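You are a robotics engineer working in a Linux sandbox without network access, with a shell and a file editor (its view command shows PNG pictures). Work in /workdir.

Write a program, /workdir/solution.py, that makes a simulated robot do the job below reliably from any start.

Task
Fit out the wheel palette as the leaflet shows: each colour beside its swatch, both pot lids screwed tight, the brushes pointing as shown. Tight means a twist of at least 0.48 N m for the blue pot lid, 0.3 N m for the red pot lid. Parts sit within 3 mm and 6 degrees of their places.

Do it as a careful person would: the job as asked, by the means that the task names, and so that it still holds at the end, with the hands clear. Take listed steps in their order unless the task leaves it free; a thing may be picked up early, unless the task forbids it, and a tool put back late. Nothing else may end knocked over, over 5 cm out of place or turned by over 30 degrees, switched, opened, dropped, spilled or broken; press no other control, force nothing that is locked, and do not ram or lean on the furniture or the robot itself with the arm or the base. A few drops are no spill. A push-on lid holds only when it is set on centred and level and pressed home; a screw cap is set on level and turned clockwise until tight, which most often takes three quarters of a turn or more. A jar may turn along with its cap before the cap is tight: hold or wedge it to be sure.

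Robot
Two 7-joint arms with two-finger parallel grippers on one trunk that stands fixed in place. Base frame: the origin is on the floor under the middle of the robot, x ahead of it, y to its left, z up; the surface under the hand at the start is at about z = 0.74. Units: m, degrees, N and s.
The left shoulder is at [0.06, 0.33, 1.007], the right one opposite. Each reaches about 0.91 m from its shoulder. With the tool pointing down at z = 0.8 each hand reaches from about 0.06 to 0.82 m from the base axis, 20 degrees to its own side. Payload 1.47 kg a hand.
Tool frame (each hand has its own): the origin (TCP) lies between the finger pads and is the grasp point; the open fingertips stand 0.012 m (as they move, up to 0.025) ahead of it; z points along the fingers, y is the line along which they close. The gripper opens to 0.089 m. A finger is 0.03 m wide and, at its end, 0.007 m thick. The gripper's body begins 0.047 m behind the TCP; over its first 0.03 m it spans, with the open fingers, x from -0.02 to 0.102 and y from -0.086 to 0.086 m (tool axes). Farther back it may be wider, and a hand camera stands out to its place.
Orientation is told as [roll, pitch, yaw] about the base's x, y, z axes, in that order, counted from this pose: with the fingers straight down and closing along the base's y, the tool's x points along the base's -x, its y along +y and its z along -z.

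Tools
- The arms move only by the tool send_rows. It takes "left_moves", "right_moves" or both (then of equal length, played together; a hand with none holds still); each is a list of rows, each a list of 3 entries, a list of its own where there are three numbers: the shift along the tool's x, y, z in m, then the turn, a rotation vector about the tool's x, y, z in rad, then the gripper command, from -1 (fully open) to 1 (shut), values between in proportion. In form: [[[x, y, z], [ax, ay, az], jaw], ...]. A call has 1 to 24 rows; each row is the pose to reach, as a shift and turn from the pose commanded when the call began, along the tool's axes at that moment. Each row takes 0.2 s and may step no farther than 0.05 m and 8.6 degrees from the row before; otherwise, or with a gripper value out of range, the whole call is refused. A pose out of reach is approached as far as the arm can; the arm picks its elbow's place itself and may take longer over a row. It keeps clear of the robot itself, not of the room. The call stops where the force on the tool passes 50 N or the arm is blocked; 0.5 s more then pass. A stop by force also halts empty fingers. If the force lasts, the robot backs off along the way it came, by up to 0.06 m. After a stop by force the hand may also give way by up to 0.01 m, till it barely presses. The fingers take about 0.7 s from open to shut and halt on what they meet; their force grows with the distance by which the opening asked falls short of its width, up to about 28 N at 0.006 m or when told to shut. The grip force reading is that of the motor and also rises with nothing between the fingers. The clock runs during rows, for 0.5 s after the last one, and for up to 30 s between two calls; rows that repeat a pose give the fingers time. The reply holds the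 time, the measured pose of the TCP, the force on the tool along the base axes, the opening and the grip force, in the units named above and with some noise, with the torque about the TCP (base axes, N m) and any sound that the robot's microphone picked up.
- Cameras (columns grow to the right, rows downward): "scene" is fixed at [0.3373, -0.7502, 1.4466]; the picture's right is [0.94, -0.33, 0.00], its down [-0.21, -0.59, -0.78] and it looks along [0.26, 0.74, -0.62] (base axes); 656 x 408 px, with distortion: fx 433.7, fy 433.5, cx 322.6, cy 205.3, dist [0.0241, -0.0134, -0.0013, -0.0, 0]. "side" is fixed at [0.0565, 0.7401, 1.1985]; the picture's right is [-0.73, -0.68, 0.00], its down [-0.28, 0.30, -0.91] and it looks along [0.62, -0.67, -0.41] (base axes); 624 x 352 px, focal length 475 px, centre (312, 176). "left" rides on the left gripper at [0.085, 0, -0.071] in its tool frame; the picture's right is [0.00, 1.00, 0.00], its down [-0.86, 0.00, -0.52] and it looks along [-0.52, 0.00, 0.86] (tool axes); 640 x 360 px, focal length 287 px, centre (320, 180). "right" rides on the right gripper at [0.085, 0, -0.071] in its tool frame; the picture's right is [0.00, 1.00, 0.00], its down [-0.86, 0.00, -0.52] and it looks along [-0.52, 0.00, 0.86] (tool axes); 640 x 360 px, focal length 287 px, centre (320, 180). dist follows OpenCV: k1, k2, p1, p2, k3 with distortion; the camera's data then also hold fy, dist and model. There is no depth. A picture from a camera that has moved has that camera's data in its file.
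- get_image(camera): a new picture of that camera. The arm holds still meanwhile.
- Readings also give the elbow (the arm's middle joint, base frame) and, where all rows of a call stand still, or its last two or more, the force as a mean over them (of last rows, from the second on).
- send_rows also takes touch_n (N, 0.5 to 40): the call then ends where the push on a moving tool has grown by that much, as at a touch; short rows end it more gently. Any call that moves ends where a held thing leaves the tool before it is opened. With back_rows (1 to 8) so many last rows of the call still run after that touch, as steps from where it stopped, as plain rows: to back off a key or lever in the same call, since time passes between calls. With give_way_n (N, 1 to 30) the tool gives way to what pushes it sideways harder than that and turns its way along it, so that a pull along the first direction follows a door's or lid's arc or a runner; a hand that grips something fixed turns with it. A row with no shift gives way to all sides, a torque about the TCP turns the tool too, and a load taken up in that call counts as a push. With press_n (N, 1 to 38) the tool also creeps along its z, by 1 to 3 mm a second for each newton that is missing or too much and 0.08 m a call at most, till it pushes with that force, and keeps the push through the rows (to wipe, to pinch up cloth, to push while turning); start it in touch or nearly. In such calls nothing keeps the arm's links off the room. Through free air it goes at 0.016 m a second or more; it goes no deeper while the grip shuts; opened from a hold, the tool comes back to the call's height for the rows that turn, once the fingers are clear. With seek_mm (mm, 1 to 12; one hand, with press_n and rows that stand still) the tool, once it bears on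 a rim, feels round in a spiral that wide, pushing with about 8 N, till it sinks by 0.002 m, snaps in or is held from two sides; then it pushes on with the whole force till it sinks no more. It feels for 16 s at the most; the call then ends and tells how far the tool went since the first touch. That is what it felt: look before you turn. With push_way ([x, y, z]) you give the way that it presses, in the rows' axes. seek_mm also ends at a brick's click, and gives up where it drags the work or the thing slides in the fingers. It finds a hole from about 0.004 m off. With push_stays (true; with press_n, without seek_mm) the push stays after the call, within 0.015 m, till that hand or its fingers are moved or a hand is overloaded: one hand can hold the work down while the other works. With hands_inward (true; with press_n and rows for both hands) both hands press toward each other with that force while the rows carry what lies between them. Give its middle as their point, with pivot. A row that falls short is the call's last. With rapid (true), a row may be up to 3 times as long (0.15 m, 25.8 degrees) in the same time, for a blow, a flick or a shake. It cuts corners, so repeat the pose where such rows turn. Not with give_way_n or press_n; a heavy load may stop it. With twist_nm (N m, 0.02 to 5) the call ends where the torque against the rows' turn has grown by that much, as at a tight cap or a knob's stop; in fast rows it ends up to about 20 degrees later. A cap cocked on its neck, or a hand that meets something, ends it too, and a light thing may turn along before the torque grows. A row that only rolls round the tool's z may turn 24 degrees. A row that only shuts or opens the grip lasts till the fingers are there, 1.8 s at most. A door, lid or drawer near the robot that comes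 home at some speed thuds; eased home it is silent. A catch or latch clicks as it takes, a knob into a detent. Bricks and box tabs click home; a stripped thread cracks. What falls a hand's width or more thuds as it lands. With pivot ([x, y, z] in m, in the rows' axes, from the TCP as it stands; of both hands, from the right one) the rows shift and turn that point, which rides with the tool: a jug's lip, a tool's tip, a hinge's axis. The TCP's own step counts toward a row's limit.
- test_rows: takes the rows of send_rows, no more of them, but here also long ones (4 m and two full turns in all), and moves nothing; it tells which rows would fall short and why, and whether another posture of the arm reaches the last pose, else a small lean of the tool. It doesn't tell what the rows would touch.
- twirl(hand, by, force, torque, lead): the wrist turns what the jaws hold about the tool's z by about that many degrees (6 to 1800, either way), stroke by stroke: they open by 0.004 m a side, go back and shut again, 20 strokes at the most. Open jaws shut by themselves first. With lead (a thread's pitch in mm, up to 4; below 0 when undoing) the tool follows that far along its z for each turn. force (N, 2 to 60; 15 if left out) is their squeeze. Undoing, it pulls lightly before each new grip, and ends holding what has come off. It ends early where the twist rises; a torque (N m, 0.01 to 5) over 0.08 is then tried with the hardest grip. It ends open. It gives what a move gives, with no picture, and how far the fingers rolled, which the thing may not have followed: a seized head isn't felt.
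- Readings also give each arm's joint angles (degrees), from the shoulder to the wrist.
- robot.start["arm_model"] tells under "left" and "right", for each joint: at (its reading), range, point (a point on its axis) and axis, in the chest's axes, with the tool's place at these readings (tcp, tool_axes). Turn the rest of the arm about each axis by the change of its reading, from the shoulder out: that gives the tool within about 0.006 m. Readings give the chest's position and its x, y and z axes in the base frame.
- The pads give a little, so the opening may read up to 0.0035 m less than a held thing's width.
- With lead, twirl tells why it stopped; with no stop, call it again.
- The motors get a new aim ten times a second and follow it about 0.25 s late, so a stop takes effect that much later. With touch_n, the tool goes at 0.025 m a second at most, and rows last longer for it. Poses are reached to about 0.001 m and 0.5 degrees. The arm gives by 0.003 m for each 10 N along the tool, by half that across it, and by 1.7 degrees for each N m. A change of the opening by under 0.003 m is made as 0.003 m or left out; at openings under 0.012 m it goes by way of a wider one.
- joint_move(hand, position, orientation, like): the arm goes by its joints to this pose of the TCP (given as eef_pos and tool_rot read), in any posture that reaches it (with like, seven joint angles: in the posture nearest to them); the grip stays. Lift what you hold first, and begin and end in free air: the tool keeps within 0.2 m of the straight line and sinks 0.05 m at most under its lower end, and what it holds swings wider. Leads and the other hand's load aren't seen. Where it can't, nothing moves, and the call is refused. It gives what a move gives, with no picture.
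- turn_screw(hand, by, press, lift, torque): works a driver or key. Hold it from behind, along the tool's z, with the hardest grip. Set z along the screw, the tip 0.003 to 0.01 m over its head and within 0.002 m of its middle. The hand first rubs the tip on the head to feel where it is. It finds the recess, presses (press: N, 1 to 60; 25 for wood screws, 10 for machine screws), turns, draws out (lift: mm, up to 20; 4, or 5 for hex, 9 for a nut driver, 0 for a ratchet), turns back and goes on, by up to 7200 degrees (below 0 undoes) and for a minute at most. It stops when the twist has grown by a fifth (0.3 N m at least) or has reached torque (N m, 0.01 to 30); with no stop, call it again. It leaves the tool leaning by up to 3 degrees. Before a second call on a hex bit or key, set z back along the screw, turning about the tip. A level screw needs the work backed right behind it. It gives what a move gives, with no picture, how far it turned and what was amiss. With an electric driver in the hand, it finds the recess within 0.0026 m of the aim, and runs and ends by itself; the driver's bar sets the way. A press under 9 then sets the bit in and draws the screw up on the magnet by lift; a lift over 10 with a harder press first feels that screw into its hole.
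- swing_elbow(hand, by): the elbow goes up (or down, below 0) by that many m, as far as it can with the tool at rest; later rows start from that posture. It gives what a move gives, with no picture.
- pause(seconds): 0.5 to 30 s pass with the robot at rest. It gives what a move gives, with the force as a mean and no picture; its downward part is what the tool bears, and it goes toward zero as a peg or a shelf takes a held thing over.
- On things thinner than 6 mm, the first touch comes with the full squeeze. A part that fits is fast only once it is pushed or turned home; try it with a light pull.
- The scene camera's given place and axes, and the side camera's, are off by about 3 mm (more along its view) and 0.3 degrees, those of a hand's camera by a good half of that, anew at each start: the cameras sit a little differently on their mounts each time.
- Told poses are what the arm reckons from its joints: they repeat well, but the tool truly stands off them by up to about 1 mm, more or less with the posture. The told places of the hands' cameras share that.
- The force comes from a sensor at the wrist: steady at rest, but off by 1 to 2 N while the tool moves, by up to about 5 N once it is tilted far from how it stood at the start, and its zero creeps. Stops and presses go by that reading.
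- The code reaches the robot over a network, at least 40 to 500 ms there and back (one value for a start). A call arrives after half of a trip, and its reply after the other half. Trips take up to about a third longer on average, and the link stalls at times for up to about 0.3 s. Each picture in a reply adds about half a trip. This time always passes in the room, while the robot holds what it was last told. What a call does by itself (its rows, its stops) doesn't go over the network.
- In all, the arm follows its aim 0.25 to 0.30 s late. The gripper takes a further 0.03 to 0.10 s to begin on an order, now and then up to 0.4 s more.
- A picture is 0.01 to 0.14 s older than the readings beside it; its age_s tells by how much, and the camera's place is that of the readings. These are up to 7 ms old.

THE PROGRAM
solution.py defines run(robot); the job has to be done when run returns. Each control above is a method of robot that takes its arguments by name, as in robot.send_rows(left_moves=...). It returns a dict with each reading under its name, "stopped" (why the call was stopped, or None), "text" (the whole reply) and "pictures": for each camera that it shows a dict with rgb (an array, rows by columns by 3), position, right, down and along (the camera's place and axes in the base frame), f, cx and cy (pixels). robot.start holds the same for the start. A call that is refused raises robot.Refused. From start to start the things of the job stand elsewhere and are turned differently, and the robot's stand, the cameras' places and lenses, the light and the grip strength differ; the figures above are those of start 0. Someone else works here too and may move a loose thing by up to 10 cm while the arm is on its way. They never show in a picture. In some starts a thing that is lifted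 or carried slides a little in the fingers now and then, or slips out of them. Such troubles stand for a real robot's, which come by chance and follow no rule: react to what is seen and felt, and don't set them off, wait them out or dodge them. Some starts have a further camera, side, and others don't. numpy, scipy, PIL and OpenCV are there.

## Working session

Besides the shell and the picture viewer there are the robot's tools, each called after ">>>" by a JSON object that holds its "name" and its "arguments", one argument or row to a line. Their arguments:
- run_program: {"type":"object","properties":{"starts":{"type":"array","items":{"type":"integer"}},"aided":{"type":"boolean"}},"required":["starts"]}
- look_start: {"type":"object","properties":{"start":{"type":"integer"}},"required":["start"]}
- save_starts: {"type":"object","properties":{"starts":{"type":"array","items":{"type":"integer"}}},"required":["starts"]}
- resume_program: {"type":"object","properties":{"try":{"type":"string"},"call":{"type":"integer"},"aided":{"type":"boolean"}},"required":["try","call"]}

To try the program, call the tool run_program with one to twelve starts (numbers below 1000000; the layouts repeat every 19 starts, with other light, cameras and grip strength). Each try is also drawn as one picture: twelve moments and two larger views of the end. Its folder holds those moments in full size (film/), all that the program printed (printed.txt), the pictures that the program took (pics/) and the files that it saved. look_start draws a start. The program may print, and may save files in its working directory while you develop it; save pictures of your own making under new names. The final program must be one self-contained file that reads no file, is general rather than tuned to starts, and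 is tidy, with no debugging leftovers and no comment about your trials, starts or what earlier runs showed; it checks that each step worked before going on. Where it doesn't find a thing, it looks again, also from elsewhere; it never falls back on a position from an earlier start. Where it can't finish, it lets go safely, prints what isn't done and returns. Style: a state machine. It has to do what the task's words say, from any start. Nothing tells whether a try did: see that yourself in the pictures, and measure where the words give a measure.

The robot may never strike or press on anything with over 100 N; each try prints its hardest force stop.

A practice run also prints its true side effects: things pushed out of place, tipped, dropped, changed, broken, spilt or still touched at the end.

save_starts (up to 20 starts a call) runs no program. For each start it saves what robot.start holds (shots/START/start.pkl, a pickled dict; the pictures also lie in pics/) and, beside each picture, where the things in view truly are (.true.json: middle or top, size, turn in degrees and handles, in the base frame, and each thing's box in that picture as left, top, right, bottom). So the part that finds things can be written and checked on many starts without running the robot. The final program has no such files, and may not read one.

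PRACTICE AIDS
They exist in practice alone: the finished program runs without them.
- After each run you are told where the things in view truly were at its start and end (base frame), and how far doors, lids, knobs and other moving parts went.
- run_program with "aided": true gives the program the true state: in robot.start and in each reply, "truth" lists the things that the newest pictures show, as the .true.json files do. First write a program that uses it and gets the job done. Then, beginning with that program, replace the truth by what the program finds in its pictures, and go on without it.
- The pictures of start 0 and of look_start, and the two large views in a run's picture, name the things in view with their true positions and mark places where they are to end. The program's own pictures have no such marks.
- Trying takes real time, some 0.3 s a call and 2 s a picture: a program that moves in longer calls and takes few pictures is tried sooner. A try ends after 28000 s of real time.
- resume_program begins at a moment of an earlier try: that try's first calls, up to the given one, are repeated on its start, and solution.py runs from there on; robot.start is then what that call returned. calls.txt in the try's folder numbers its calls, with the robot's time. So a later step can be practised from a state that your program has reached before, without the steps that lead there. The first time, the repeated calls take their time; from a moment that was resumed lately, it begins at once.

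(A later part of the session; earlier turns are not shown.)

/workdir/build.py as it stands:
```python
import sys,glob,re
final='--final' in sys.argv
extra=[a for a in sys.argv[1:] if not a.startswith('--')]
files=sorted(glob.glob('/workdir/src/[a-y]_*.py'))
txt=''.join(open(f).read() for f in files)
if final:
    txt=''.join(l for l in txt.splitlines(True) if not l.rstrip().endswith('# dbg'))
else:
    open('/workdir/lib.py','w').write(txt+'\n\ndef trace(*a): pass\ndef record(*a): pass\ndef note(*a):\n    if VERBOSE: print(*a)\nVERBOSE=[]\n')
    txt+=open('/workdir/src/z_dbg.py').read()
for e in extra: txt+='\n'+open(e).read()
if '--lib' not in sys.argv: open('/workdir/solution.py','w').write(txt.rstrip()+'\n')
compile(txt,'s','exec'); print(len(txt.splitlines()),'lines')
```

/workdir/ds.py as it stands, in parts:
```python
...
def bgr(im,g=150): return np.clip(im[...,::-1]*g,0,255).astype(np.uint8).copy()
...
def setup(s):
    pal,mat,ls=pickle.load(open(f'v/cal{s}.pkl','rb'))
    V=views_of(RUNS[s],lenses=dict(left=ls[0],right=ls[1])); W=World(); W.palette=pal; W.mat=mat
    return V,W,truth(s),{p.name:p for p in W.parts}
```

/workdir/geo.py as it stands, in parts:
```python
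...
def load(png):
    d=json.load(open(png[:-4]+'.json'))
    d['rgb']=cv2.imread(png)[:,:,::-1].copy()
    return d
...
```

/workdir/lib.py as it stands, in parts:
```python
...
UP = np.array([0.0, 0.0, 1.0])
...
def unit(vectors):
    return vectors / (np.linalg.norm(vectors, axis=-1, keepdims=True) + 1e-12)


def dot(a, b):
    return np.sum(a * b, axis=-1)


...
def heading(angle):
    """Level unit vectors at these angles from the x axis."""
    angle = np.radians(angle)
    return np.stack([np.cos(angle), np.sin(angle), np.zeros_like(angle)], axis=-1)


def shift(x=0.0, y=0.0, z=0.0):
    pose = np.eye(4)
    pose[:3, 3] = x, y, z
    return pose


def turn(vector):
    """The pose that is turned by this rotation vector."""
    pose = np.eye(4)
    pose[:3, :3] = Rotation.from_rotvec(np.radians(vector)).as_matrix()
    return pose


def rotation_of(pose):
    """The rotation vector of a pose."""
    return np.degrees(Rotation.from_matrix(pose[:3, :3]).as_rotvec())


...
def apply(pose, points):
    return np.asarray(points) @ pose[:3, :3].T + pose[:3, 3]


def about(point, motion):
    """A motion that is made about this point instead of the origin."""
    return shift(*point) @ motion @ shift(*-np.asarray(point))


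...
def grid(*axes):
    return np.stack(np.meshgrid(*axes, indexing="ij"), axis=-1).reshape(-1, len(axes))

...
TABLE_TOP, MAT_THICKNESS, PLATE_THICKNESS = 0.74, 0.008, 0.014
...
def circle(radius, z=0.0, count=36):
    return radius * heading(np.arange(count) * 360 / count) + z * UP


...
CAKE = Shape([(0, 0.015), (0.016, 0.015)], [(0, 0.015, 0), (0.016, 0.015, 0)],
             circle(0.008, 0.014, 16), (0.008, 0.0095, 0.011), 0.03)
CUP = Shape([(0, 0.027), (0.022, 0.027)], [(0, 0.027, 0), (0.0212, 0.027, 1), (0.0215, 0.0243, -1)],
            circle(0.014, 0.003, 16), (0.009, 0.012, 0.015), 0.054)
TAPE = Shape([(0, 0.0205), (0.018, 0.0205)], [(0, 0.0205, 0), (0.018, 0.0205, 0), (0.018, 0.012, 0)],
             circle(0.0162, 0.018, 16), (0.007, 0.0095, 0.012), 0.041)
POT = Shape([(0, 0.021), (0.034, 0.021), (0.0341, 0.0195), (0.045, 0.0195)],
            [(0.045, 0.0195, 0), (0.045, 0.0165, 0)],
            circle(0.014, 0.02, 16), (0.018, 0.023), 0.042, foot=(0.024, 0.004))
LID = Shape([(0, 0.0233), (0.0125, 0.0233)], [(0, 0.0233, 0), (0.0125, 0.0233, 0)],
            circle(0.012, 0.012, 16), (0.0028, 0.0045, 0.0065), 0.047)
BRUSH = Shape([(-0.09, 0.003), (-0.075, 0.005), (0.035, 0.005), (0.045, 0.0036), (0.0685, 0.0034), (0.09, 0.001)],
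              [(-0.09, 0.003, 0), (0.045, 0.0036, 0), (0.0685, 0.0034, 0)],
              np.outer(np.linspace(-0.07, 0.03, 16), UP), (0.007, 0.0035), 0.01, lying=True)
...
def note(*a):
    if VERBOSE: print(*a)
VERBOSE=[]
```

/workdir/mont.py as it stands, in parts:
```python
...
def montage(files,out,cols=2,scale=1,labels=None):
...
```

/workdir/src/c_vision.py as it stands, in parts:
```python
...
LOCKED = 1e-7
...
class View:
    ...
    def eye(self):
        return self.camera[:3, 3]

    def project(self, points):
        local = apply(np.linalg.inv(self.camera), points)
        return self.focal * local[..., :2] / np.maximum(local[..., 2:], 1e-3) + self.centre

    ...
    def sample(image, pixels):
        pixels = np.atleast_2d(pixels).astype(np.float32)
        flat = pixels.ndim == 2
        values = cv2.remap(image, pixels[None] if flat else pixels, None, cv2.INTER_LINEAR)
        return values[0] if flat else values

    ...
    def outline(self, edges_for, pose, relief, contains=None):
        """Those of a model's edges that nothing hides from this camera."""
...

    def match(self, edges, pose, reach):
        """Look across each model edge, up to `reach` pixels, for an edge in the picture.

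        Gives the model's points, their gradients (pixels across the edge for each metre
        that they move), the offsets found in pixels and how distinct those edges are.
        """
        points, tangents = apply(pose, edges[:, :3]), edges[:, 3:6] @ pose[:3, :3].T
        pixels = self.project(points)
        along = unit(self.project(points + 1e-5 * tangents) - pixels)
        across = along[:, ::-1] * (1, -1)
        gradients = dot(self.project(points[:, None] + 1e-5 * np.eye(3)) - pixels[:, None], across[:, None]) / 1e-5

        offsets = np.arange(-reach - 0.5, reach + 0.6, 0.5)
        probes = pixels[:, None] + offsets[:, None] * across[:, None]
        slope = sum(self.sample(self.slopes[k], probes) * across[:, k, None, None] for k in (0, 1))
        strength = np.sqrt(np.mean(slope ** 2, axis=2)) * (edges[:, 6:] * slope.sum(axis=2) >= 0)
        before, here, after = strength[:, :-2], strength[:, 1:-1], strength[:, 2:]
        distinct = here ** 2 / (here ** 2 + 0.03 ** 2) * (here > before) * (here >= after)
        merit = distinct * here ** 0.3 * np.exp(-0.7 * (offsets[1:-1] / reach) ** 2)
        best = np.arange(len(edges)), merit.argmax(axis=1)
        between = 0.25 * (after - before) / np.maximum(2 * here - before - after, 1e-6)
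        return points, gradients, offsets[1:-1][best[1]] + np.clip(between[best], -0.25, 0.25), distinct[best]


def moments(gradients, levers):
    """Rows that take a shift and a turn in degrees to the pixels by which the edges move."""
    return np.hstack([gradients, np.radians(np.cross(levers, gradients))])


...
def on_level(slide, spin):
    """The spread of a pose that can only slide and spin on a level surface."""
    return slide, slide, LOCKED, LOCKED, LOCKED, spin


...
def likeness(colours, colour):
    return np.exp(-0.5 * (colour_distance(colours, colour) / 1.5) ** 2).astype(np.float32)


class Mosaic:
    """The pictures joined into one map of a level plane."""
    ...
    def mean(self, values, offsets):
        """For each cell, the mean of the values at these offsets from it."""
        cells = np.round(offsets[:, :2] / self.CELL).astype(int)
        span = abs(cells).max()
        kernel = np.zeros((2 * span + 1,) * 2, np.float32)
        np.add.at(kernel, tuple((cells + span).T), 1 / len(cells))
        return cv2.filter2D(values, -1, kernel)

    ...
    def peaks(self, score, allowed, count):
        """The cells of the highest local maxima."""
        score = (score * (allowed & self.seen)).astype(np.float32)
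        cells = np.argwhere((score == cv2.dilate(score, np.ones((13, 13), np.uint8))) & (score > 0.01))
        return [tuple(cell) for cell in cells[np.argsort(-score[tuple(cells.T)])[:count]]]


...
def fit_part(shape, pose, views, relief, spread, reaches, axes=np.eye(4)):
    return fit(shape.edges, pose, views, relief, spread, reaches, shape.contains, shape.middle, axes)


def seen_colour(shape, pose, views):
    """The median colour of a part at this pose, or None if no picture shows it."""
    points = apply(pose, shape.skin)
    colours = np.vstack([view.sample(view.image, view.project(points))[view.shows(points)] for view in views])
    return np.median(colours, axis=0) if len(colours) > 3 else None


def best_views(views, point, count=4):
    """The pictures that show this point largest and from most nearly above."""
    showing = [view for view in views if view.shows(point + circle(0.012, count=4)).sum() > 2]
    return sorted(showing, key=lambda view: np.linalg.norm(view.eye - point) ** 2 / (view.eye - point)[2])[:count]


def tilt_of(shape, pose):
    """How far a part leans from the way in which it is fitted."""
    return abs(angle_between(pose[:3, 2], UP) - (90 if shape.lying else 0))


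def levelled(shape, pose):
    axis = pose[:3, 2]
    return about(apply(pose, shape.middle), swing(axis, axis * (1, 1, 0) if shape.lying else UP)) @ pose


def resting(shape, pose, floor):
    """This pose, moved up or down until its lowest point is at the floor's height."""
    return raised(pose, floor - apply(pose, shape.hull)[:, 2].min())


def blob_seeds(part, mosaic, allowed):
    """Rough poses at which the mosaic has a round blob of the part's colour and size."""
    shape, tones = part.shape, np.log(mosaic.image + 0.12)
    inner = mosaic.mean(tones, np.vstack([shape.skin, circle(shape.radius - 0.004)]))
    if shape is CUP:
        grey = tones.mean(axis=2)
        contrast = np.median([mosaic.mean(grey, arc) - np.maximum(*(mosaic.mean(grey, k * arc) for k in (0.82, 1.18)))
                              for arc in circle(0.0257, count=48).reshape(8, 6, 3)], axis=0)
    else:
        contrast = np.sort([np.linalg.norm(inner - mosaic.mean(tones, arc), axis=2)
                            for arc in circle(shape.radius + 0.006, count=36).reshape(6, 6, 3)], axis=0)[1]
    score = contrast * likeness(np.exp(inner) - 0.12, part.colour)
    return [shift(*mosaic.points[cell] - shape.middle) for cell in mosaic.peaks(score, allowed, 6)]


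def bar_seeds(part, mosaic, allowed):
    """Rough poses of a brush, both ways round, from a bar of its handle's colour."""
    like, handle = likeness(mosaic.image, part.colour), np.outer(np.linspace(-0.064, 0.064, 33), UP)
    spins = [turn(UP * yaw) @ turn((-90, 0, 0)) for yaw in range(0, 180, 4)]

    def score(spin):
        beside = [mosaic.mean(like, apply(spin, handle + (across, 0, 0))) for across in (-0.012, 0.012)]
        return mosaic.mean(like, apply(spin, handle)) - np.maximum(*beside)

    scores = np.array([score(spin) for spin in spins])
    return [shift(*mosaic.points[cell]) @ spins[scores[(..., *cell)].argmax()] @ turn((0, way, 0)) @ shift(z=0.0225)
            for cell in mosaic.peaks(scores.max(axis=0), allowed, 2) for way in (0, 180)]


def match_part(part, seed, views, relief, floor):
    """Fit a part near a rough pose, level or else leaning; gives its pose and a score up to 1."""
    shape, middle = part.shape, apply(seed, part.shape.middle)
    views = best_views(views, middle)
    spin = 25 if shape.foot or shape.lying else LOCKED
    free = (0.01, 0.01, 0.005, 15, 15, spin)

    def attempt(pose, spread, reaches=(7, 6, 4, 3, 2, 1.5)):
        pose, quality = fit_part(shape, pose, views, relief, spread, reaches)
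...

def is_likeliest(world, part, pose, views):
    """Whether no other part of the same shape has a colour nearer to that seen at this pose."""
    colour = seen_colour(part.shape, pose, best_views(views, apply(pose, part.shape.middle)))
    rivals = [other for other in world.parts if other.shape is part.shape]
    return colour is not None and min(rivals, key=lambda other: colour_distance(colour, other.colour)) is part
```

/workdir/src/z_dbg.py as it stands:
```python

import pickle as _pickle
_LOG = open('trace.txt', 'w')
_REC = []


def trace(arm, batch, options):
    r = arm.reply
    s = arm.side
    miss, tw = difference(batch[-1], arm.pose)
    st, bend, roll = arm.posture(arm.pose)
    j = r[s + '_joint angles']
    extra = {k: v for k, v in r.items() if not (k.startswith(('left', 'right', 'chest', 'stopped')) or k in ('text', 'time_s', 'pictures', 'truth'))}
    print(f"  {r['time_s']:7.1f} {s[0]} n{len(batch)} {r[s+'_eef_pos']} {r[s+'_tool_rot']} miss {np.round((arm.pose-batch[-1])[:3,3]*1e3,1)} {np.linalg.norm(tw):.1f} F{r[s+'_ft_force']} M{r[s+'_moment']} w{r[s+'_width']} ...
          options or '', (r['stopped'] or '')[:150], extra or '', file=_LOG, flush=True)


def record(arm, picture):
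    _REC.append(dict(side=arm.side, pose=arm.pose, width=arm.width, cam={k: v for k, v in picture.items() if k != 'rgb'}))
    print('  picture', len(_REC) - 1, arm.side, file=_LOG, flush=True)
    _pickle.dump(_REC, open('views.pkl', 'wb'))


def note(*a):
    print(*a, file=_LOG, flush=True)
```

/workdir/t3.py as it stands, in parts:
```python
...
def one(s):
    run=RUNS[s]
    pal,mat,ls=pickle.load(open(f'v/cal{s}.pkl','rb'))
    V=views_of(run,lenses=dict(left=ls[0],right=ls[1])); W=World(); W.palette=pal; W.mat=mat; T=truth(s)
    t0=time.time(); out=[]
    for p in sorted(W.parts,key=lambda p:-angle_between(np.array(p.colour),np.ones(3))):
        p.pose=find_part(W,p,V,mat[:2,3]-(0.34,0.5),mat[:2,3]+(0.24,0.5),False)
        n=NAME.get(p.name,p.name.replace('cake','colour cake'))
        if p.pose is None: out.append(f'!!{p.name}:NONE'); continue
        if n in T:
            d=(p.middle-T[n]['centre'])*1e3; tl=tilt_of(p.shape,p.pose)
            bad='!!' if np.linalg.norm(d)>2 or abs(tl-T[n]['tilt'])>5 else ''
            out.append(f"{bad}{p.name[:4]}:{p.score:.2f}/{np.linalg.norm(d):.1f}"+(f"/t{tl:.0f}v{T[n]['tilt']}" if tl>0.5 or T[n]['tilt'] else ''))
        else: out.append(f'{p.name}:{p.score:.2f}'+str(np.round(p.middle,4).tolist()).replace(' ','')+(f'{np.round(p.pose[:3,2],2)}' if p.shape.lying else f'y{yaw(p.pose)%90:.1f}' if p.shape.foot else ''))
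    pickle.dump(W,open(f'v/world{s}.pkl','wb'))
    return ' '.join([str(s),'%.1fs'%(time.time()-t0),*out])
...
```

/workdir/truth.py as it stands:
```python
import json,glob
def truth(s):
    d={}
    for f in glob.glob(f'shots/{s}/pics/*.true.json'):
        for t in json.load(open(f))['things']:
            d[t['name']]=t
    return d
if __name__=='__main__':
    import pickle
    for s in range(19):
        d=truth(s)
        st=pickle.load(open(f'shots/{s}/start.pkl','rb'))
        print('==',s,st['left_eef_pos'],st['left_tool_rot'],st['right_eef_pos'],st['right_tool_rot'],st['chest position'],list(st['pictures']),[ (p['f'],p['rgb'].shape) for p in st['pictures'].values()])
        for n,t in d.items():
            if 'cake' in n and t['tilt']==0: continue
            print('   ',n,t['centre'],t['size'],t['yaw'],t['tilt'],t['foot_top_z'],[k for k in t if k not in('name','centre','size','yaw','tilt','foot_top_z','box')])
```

View /workdir/v/m.png

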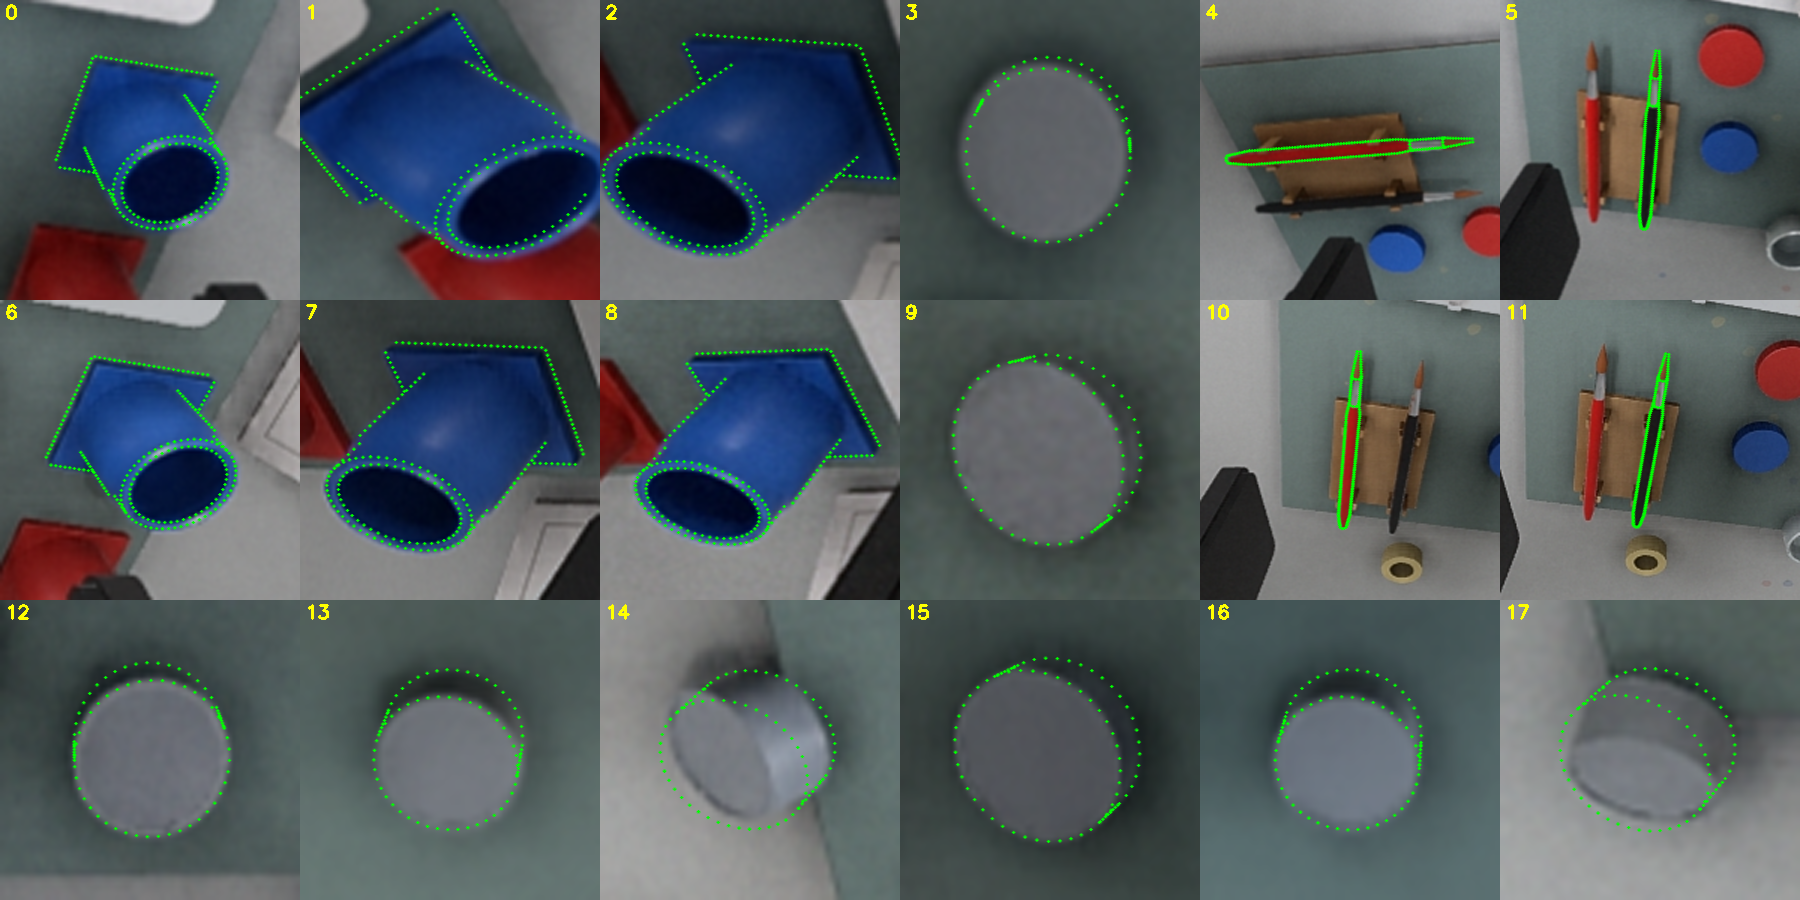

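```bash
cd /workdir; python - <<'EOF'
p='src/c_vision.py'; s=open(p).read()
a=s.index('def match_part'); b=s.index('def is_likeliest')
s=s[:a]+'''def scan(shape, pose, views, relief, shifts):
    """Of these shifts of a pose, the one that lays its outline on the most edges."""
    total = np.zeros(len(shifts))
    for view in views:
        edges = view.outline(shape.edges, pose, relief, shape.contains)[::2]
        if len(edges) > 4:
            points, across = view.crossings(edges, pose)
            total += distinctness(view.strength(edges, view.project(points[:, None] + shifts), across)).sum(axis=0)
    return shift(*shifts[total.argmax()]) @ pose


def ground_gap(shape, pose, floor):
    """The least height of a part over the ground beneath it."""
    points = apply(pose, np.vstack([shape.hull * (k, k, 1) for k in (1.0, 0.75, 0.5, 0.25)]))
    return float(np.min(points[:, 2] - floor.height(points)))


def match_part(part, seed, views, relief, floor):
    """Fit a part near a rough pose, level or else leaning; gives its pose and a score up to 1."""
    shape, middle = part.shape, apply(seed, part.shape.middle)
    views = best_views(views, middle)
    spin = 25 if shape.foot else LOCKED

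    def attempt(pose, spread):
        pose, quality = fit_part(shape, pose, views, relief, spread, (5, 4, 3, 3, 2, 1.5))
        colour = seen_colour(shape, pose, views)
        if colour is None or not (shape.lying or -0.004 < ground_gap(shape, pose, floor) < 0.007):
            return pose, 0.0
        return pose, quality * float(likeness(colour, part.colour)) ** 0.3

    def best(attempts):
        return max(attempts, key=lambda result: result[1])

    steps = np.arange(-0.7, 0.71, 0.07) * max(shape.radius, 0.015) * (1.5 if shape.foot else 1)
    if shape.lying:
        shifts = grid(steps[::2] / 2, [0.0], steps * 1.5) @ seed[:3, :3].T
        return attempt(scan(shape, seed, views, relief, shifts), (0.01, 0.01, 0.01, 3, 3, 5))

    ground = floor.height(middle + np.vstack([np.zeros(3), circle(shape.radius, count=12)]))
    level = levelled(shape, seed)
    starts = [scan(shape, resting(shape, level, height), views, relief, grid(steps, steps, [0.0]))
              for height in {ground[0], np.median(ground), ground.min(), ground.max()}]
    flat = best(attempt(start @ turn(UP * yaw), on_level(0.01, spin))
                for start in starts for yaw in ((0, 30, 60) if shape.foot else (0,)))
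    steady = abs(floor.height(flat[0][:3, 3]) - flat[0][2, 3]) < 0.001
    if flat[1] > 0.6 and steady and np.ptp(ground) < 0.002:
        return flat

    leans = [rotation_of(seed @ np.linalg.inv(level)), *22 * heading(np.arange(0, 360, 60))]
    if flat[1] < 0.45:
        leans += [*90 * heading(np.arange(0, 360, 45))]
    base = shift(*middle - apply(flat[0], shape.middle)) @ flat[0]
    starts = [resting(shape, about(middle, turn(lean)) @ base, ground.min()) for lean in leans]
    leaning = best(attempt(scan(shape, start, views[:2], relief, grid(steps[4:-4:2], steps[4:-4:2], [0.0])),
                           (0.01, 0.01, 0.004, 12, 12, spin)) for start in starts)
    note('      flat %.2f steady %d lean %.2f tilt %.0f' % (flat[1], steady, leaning[1], tilt_of(shape, leaning[0])))  # dbg
    return leaning if leaning[1] > flat[1] + 0.09 * steady and tilt_of(shape, leaning[0]) > 4 else flat


def find_part(world, part, views, low, high, on_plate):
    """The best match for a part within a rectangle of the table; gives a pose or None."""
    shape, relief, floor = part.shape, world.relief(without=part), world.relief(bare=True)
    height = {CUP: 0.028, BRUSH: 0.032, POT: 0.024}.get(shape, 0.019)
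    mosaic = Mosaic(views, world.table + height + PLATE_THICKNESS * (on_plate and not shape.lying), low, high)
    margin = 0.0 if shape.lying else 0.008
    ground = floor.height(mosaic.points, margin)
    allowed = relief.height(mosaic.points, margin) <= ground
    allowed &= ground < world.table + (0.045 if on_plate else 0.016)
    found, score = None, 0.4
    for seed in (bar_seeds if shape.lying else blob_seeds)(part, mosaic, allowed):
        pose, quality = match_part(part, seed, views, relief, floor)
        note('   seed', part.name, np.round(seed[:3, 3], 3), np.round(pose[:3, 3], 4), round(tilt_of(shape, pose)), round(quality, 2))  # dbg
        if quality > score and is_likeliest(world, part, pose, views):
            found, score = pose, quality
        if score > 0.55 and not shape.lying:
            break
    part.score = score  # dbg
    return found


'''+s[b:]
a=s.index('    def match(self'); b=s.index('def moments')
s=s[:a]+'''    def crossings(self, edges, pose):
        """The points of a model's edges, and the picture's directions across them."""
        points, tangents = apply(pose, edges[:, :3]), edges[:, 3:6] @ pose[:3, :3].T
        along = unit(self.project(points + 1e-5 * tangents) - self.project(points))
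        return points, along[:, ::-1] * (1, -1)

    def strength(self, edges, probes, across):
        """How steeply the picture changes across each edge, at each of its probe pixels."""
        slope = sum(self.sample(self.slopes[k], probes) * across[:, k, None, None] for k in (0, 1))
        return np.sqrt(np.mean(slope ** 2, axis=2)) * (edges[:, 6:] * slope.sum(axis=2) >= 0)

    def match(self, edges, pose, reach):
        """Look across each model edge, up to `reach` pixels, for an edge in the picture.

        Gives the model's points, their gradients (pixels across the edge for each metre
        that they move), the offsets found in pixels and how distinct those edges are.
        """
        points, across = self.crossings(edges, pose)
        pixels, across = self.project(points)[:, None], across[:, None]
        gradients = dot(self.project(points[:, None] + 1e-5 * np.eye(3)) - pixels, across) / 1e-5
        offsets = np.arange(-reach - 0.5, reach + 0.6, 0.5)
        strength = self.strength(edges, pixels + offsets[:, None] * across, across[:, 0])
        before, here, after = strength[:, :-2], strength[:, 1:-1], strength[:, 2:]
        distinct = distinctness(here) * (here > before) * (here >= after)
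        merit = distinct * here ** 0.3 * np.exp(-0.7 * (offsets[1:-1] / reach) ** 2)
        best = np.arange(len(edges)), merit.argmax(axis=1)
        between = 0.25 * (after - before) / np.maximum(2 * here - before - after, 1e-6)
        return points, gradients, offsets[1:-1][best[1]] + np.clip(between[best], -0.25, 0.25), distinct[best]


def distinctness(strength):
    return strength ** 2 / (strength ** 2 + 0.03 ** 2)


'''+s[b:]
open(p,'w').write(s)
EOF
python build.py --lib; sed -i 's/key=lambda p:-angle_between(np.array(p.colour),np.ones(3)))/key=lambda p:(p.shape is CAKE,-angle_between(np.array(p.colour),np.ones(3)),p.colour[0]))/' t3.py; export OMP_NUM_THREADS=1 OPENBLAS_NUM_THREADS=1; python t3.py $(ls -d runs/01[01]_start* | sed 's/.*start//') > v/o.txt; grep -E "^[0-9]" v/o.txt | sed 's/\[-*0\.[0-9]* *1\. *[-0-9. ]*\]//g'; grep -B0 -A1 "flat" v/o.txt | grep -v "^--" | paste - - | awk '{print}' | grep -E " 0\.[5-9][0-9]*$" | awk '{print $2,$4,$6,$8,$10}' | sort -k3,3 | awk '{d=$3-$1; printf "%s:%d:%.2f:%d  ",$5,$2,d,$4} END{print ""}' | fold -w 200
```

```text
911 lines
8 14.8s red pot:0.67[0.7289,-0.3399,0.7705]y0.3 red lid:0.76[0.6231,-0.2606,0.7542] red brush:0.62[0.5058,-0.3449,0.7705] blue:0.72/0.9 blue lid:0.76[0.6432,-0.3396,0.7542] tape:0.80/1.1/t13v13 mixi:0.74/0.9 black brush:0.68[0.55,-0.345,0.7705] red :0.67/0.6/t28v23 blue:0.74/0.7/t23v21 oran:0.68/0.4 yell:0.70/0.4 gree:0.72/0.5/t26v25 teal:0.68/0.2 purp:0.75/0.4 brow:0.73/0.6 pink:0.77/0.7/t30v30 beig:0.76/0.6 blac:0.63/1.1 grey:0.72/0.5
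0 18.8s red pot:0.54[0.7283,-0.2907,0.7705]y89.1 red lid:0.69[0.6023,-0.2088,0.7543] red brush:0.60[0.5059,-0.2951,0.7705] !!blue:0.63/2.1 blue lid:0.75[0.6142,-0.2941,0.7543] tape:0.64/0.7 mixi:0.52/1.6 black brush:0.67[0.5501,-0.2951,0.7709] red :0.53/1.4 blue:0.66/1.1 oran:0.68/2.0/t31v28 yell:0.61/1.8/t4v0 gree:0.68/1.2 teal:0.65/1.2 purp:0.71/1.0/t25v24 brow:0.54/0.7 pink:0.63/0.9 beig:0.66/0.8 blac:0.63/0.9 grey:0.68/1.0
11 14.4s red pot:0.69[0.7784,-0.2902,0.7705]y0.1 red lid:0.74[0.693,-0.2127,0.7543] red brush:0.70[0.5559,-0.2949,0.7705] blue:0.75/1.3 blue lid:0.79[0.693,-0.2898,0.7543] tape:0.79/0.3 mixi:0.70/0.9 black brush:0.73[0.6001,-0.295,0.7707] red :0.73/0.5 blue:0.78/0.1 oran:0.71/0.1 yell:0.60/0.5 gree:0.76/1.0/t26v24 teal:0.73/0.1 purp:0.78/0.4 brow:0.75/0.9 pink:0.78/0.4 beig:0.73/1.9/t20v20 blac:0.72/0.4 grey:0.69/0.2
12 17.9s red pot:0.50[0.7787,-0.4412,0.7706]y0.4 red lid:0.65[0.6755,-0.3588,0.7544] red brush:0.55[0.5556,-0.4456,0.7713] !!blue:0.53/3.1 blue lid:0.67[0.6739,-0.4369,0.7544] tape:0.55/1.2 !!mixi:0.59/2.1/t15v15 black brush:0.58[0.5997,-0.4454,0.772] !!red :0.64/6.2/t30v27 blue:0.70/1.1 oran:0.57/1.1 !!yell:0.62/2.0/t28v25 gree:0.63/1.1 teal:0.57/1.1 purp:0.62/1.0 brow:0.68/0.8 pink:0.78/1.4/t22v22 beig:0.65/0.9 blac:0.61/1.3 grey:0.60/1.2
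13 15.1s red pot:0.62[0.7124,-0.3877,0.7704]y73.3 red lid:0.72[0.6426,-0.313,0.7542] red brush:0.57[0.5051,-0.3956,0.7707] blue:0.59/1.7 blue lid:0.74[0.6423,-0.3908,0.7542] tape:0.73/1.4/t17v18 mixi:0.60/0.9 black brush:0.59[0.5492,-0.3957,0.771] red :0.65/1.2/t27v24 blue:0.73/0.6 oran:0.64/1.1 yell:0.57/0.9 gree:0.59/1.3 teal:0.65/0.9 purp:0.71/0.5 brow:0.68/0.6 pink:0.66/1.0 beig:0.71/0.5 blac:0.64/0.6 !!grey cake:NONE
16 16.1s red pot:0.57[0.7279,-0.3926,0.7706]y1.4 red lid:0.70[0.6429,-0.3137,0.7543] red brush:0.57[0.5041,-0.3953,0.7719] blue:0.65/1.9 blue lid:0.79[0.612,-0.4243,0.7543] !!tape:0.66/2.3 mixi:0.70/0.9 black brush:0.64[0.5489,-0.3955,0.7709] red :0.67/0.6 blue:0.72/0.6 oran:0.69/0.8 yell:0.57/0.5 gree:0.53/0.3 teal:0.62/0.5 purp:0.69/1.2 brow:0.69/0.7 pink:0.75/1.2/t22v23 beig:0.73/1.0 blac:0.67/0.9 !!grey cake:NONE
17 14.5s red pot:0.71[0.7781,-0.3409,0.7704]y0.0 red lid:0.71[0.6566,-0.2594,0.7542] red brush:0.68[0.5554,-0.3454,0.7704] blue:0.69/0.8 blue lid:0.79[0.6665,-0.3453,0.7542] tape:0.84/1.4 mixi:0.80/1.0/t20v20 black brush:0.70[0.5994,-0.3455,0.7709] red :0.71/0.6 blue:0.77/0.4 oran:0.69/1.2/t24v23 yell:0.63/0.7 gree:0.75/0.5 teal:0.71/0.2 purp:0.76/0.4 brow:0.67/0.6 pink:0.77/0.3/t24v25 beig:0.72/0.5 blac:0.71/0.5 grey:0.73/0.3
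20 15.3s red pot:0.58[0.7279,-0.3397,0.7705]y90.0 red lid:0.73[0.6433,-0.2625,0.7542] red brush:0.56[0.505,-0.3449,0.7714] blue:0.60/0.5 blue lid:0.75[0.6428,-0.3394,0.7542] tape:0.76/1.5/t12v13 mixi:0.77/0.5 black brush:0.65[0.5496,-0.3447,0.7706] red :0.64/1.1 blue:0.71/0.7 !!oran:0.69/2.3/t30v27 yell:0.63/0.5 gree:0.58/0.9 teal:0.65/1.2 purp:0.67/1.2 brow:0.70/0.8 pink:0.79/0.9/t23v24 beig:0.73/1.5 blac:0.61/1.5/t27v29 grey:0.61/0.3
23 17.2s red pot:0.49[0.7294,-0.4919,0.7707]y1.2 red lid:0.72[0.6434,-0.4135,0.7544] red brush:0.59[0.5058,-0.4949,0.7709] !!blue:0.56/2.5 blue lid:0.71[0.6147,-0.4812,0.7544] tape:0.68/1.7 !!mixi:0.50/2.1 black brush:0.64[0.5502,-0.4949,0.7714] red :0.70/1.6/t26v24 blue:0.70/1.2 oran:0.77/0.9 yell:0.72/1.2 gree:0.76/0.9 teal:0.69/1.1 purp:0.77/1.9 brow:0.80/1.1 pink:0.77/1.0 beig:0.83/1.3 blac:0.73/0.9 !!grey cake:NONE
28 13.9s red pot:0.57[0.7316,-0.3975,0.7704]y90.0 red lid:0.80[0.6566,-0.3128,0.7542] red brush:0.54[0.508,-0.4002,0.771] blue:0.70/1.1 blue lid:0.75[0.6453,-0.3952,0.7542] tape:0.70/0.8 mixi:0.69/0.9 black brush:0.67[0.5519,-0.4003,0.7713] red :0.69/0.8/t29v26 blue:0.74/0.7 oran:0.69/1.5/t26v25 yell:0.66/1.5/t31v27 gree:0.68/1.0 teal:0.70/1.2 purp:0.69/0.7 brow:0.72/0.9 pink:0.73/0.5 beig:0.74/1.2 blac:0.65/0.9 grey:0.69/0.8
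44 16.2s red pot:0.57[0.73,-0.2827,0.7705]y89.8 red lid:0.62[0.6447,-0.2033,0.7542] red brush:0.51[0.5072,-0.2849,0.7704] blue:0.62/1.0 blue lid:0.67[0.6252,-0.3243,0.7542] tape:0.70/1.0/t13v14 mixi:0.60/0.7 black brush:0.55[0.5514,-0.284,0.7706] red :0.65/1.1 blue:0.72/1.3 oran:0.66/1.0 yell:0.54/1.7 gree:0.72/0.5 teal:0.64/0.9 purp:0.69/0.7 brow:0.71/1.3 pink:0.73/0.7 beig:0.75/1.6 blac:0.70/0.3 !!grey cake:NONE
red:1:-0.54:4  red:1:0.03:0  red:0:0.28:31  red:1:0.04:2  blue:1:-0.01:3  yellow:1:0.09:4  brown:1:0.09:4  mixing:1:0.12:2  red:0:0.32:28  green:1:-0.01:3  orange:0:0.35:31  purple:0:0.36:25  green:0:
0.25:26  tape:1:0.08:2  blue:0:0.30:23  orange:1:0.07:1  mixing:1:0.02:1  pink:0:0.35:30  tape:0:0.32:13  
```

```bash
cd /workdir; export OMP_NUM_THREADS=1 OPENBLAS_NUM_THREADS=1; cat > t4.py <<'EOF'
from ds import *
import lib,mont
lib.VERBOSE.append(1)
ims=[]
for s in (13,16,23,44):
    V,W,T,P=setup(s); W=pickle.load(open(f'v/world{s}.pkl','rb'))
    for p in W.parts:
        p.shape={'cake':CAKE,'cup':CUP,'pot':POT,'lid':LID,'roll':TAPE,'brush':BRUSH}[p.name.split()[-1]]
    g=[p for p in W.parts if p.name=='grey cake'][0]
    print(s,T['grey colour cake']['centre'])
    lo,hi=W.mat[:2,3]-(0.34,0.5),W.mat[:2,3]+(0.24,0.5)
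    find_part(W,g,V,lo,hi,False)
    ims.append(bgr(Mosaic(V,0.759,lo,hi).image,190)[::-1,::-1])
mont.montage(ims,'v/m.png',cols=2,scale=1.6)
EOF
python t4.py | grep -v flat
```

```text
13 [0.659, 0.205, 0.756]
   seed grey cake [0.589 0.075 0.751] [0.5837 0.0821 0.7651] 96 0.24
   seed grey cake [0.569 0.075 0.751] [0.5732 0.0663 0.7618] 83 0.24
   seed grey cake [ 0.749 -0.381  0.751] [ 0.7406 -0.3724  0.7479] 0 0.15
   seed grey cake [ 0.749 -0.357  0.751] [ 0.7405 -0.3539  0.7479] 0 0.0
   seed grey cake [ 0.707 -0.275  0.751] [ 0.7124 -0.2842  0.7617] 88 0.22
   seed grey cake [ 0.525 -0.491  0.751] [ 0.5323 -0.482   0.7479] 0 0.22
16 [0.77, 0.218, 0.753]
   seed grey cake [ 0.752 -0.356  0.751] [ 0.7401 -0.3634  0.7481] 0 0.02
   seed grey cake [ 0.342 -0.012  0.751] [ 0.3431 -0.0128  0.7525] 92 0.21
   seed grey cake [0.368 0.006 0.751] [0.3559 0.0082 0.7401] 0 0.16
   seed grey cake [0.354 0.026 0.751] [0.3626 0.0172 0.7481] 26 0.16
   seed grey cake [ 0.358 -0.012  0.751] [ 0.3548 -0.0047  0.7535] 93 0.21
   seed grey cake [ 0.754 -0.426  0.751] [ 0.7406 -0.4273  0.7481] 0 0.08
23 [0.755, 0.201, 0.754]
   seed grey cake [0.386 0.174 0.751] [0.3682 0.1691 0.753 ] 91 0.24
   seed grey cake [0.388 0.158 0.751] [0.3698 0.1656 0.7558] 92 0.23
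   seed grey cake [0.364 0.148 0.751] [0.3656 0.1639 0.7588] 96 0.24
   seed grey cake [ 0.538 -0.59   0.751] [ 0.5262 -0.5783  0.7482] 0 0.22
   seed grey cake [ 0.752 -0.456  0.751] [ 0.741  -0.4492  0.7482] 0 0.03
   seed grey cake [ 0.626 -0.374  0.751] [ 0.6346 -0.3805  0.751 ] 20 0.22
44 [0.636, 0.308, 0.756]
   seed grey cake [ 0.748 -0.321  0.751] [ 0.7416 -0.3306  0.748 ] 0 0.31
   seed grey cake [ 0.758 -0.251  0.751] [ 0.7617 -0.2472  0.748 ] 0 0.21
   seed grey cake [ 0.838 -0.259  0.751] [ 0.8443 -0.263   0.74  ] 0 0.26
   seed grey cake [0.432 0.157 0.751] [0.433  0.1549 0.7438] 20 0.14
   seed grey cake [0.444 0.143 0.751] [0.4547 0.1576 0.748 ] 0 0.1
   seed grey cake [ 0.796 -0.243  0.751] [ 0.8033 -0.2436  0.7463] 32 0.39
```

View /workdir/v/m.png

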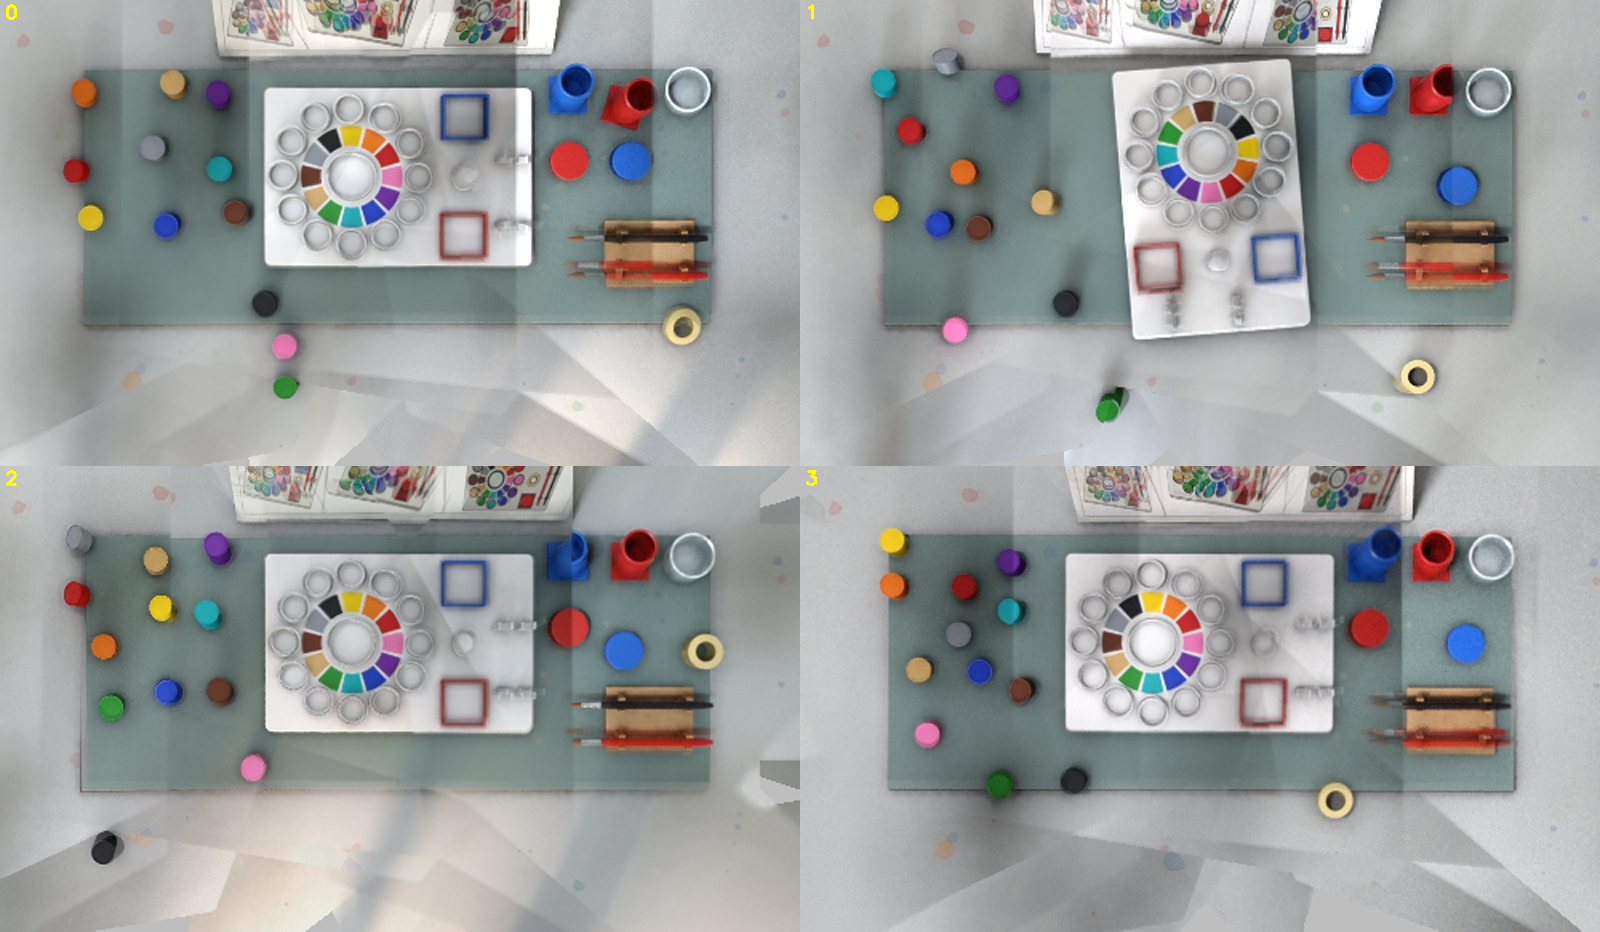

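```bash
cd /workdir; python - <<'EOF'
p='src/c_vision.py'; s=open(p).read()
a=s.index('def blob_seeds'); b=s.index('def bar_seeds')
s=s[:a]+'''def round_seeds(part, mosaic, allowed):
    """Rough poses at which the mosaic has a round outline of the part's size about its colour."""
    shape, tones = part.shape, np.log(cv2.GaussianBlur(mosaic.image, (0, 0), 0.6) + 0.12)
    slopes = [cv2.Sobel(tones, -1, k, 1 - k, scale=0.125) for k in (0, 1)]
    roundness = 0.0
    for outward in circle(1.0, count=16):
        strength = np.sqrt(np.mean((slopes[0] * outward[0] + slopes[1] * outward[1]) ** 2, axis=2))
        edge = cv2.dilate(distinctness(strength).astype(np.float32), np.ones((3, 3), np.uint8))
        roundness += mosaic.mean(edge, outward[None] * shape.radius) / 16
    score = roundness ** 3 * mosaic.mean(likeness(mosaic.image, part.colour), shape.skin)
    return [shift(*mosaic.points[cell] - shape.middle) for cell in mosaic.peaks(score, allowed, 6)]


'''+s[b:]
s=s.replace('blob_seeds','round_seeds').replace("tilt_of(shape, leaning[0]) > 4","tilt_of(shape, leaning[0]) > 6").replace("(score > 0.01)","(score > 0.005)")
open(p,'w').write(s)
EOF
python build.py --lib; export OMP_NUM_THREADS=1 OPENBLAS_NUM_THREADS=1; python t3.py $(ls -d runs/01[01]_start* | sed 's/.*start//') > v/o.txt; grep -E "^[0-9]" v/o.txt | tr ' ' '\n' | grep -E '^[0-9]+$|s$|!!|grey|NONE|y[0-9]' | tr '\n' ' '; echo; grep seed v/o.txt | awk '{print $2,$3}' | sort | uniq -c | tr '\n' ' '
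```

```text
909 lines
2 15.4s pot:0.61[0.7278,-0.4861,0.7708]y1.3 grey:0.71/1.4 8 14.2s pot:0.67[0.7289,-0.3399,0.7705]y0.3 grey:0.72/0.5 0 21.2s pot:0.50[0.729,-0.2914,0.7705]y0.3 !!blue:0.63/2.1 grey:0.70/1.1 11 12.6s pot:0.73[0.7786,-0.2906,0.7705]y0.2 grey:0.69/0.2 12 16.9s pot:0.50[0.7787,-0.4412,0.7706]y0.4 !!blue:0.53/3.2 !!mixi:0.59/2.1/t15v15 !!red !!yell:0.62/2.0/t28v25 grey:0.60/1.2 13 13.7s pot:0.57[0.7121,-0.3871,0.7704]y72.6 grey:0.61/0.6 16 14.6s pot:0.57[0.7279,-0.3926,0.7706]y1.4 !!tape:0.66/2.3 grey:0.69/1.7/t27v26 17 12.9s pot:0.77[0.7781,-0.3408,0.7704]y90.0 grey:0.73/0.3 20 14.2s pot:0.58[0.7279,-0.3397,0.7705]y0.0 !!oran:0.69/2.3/t30v27 grey:0.62/0.4 23 15.8s pot:0.49[0.7295,-0.4926,0.7707]y0.6 !!blue:0.59/3.0 !!mixi:0.50/2.1 !!grey:0.68/2.2/t30v30 28 13.6s pot:0.58[0.7316,-0.3976,0.7704]y89.9 grey:0.69/0.8 44 13.2s pot:0.55[0.7303,-0.2828,0.7705]y89.8 grey:0.71/0.9 
     11 beige cake      44 black brush      11 black cake      11 blue cake      11 blue lid      31 blue pot      16 brown cake      16 green cake      12 grey cake      26 mixing cup      11 orange cake      11 pink cake      11 purple cake      47 red brush      16 red cake      12 red lid      40 red pot      11 tape roll      11 teal cake      16 yellow cake 
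```

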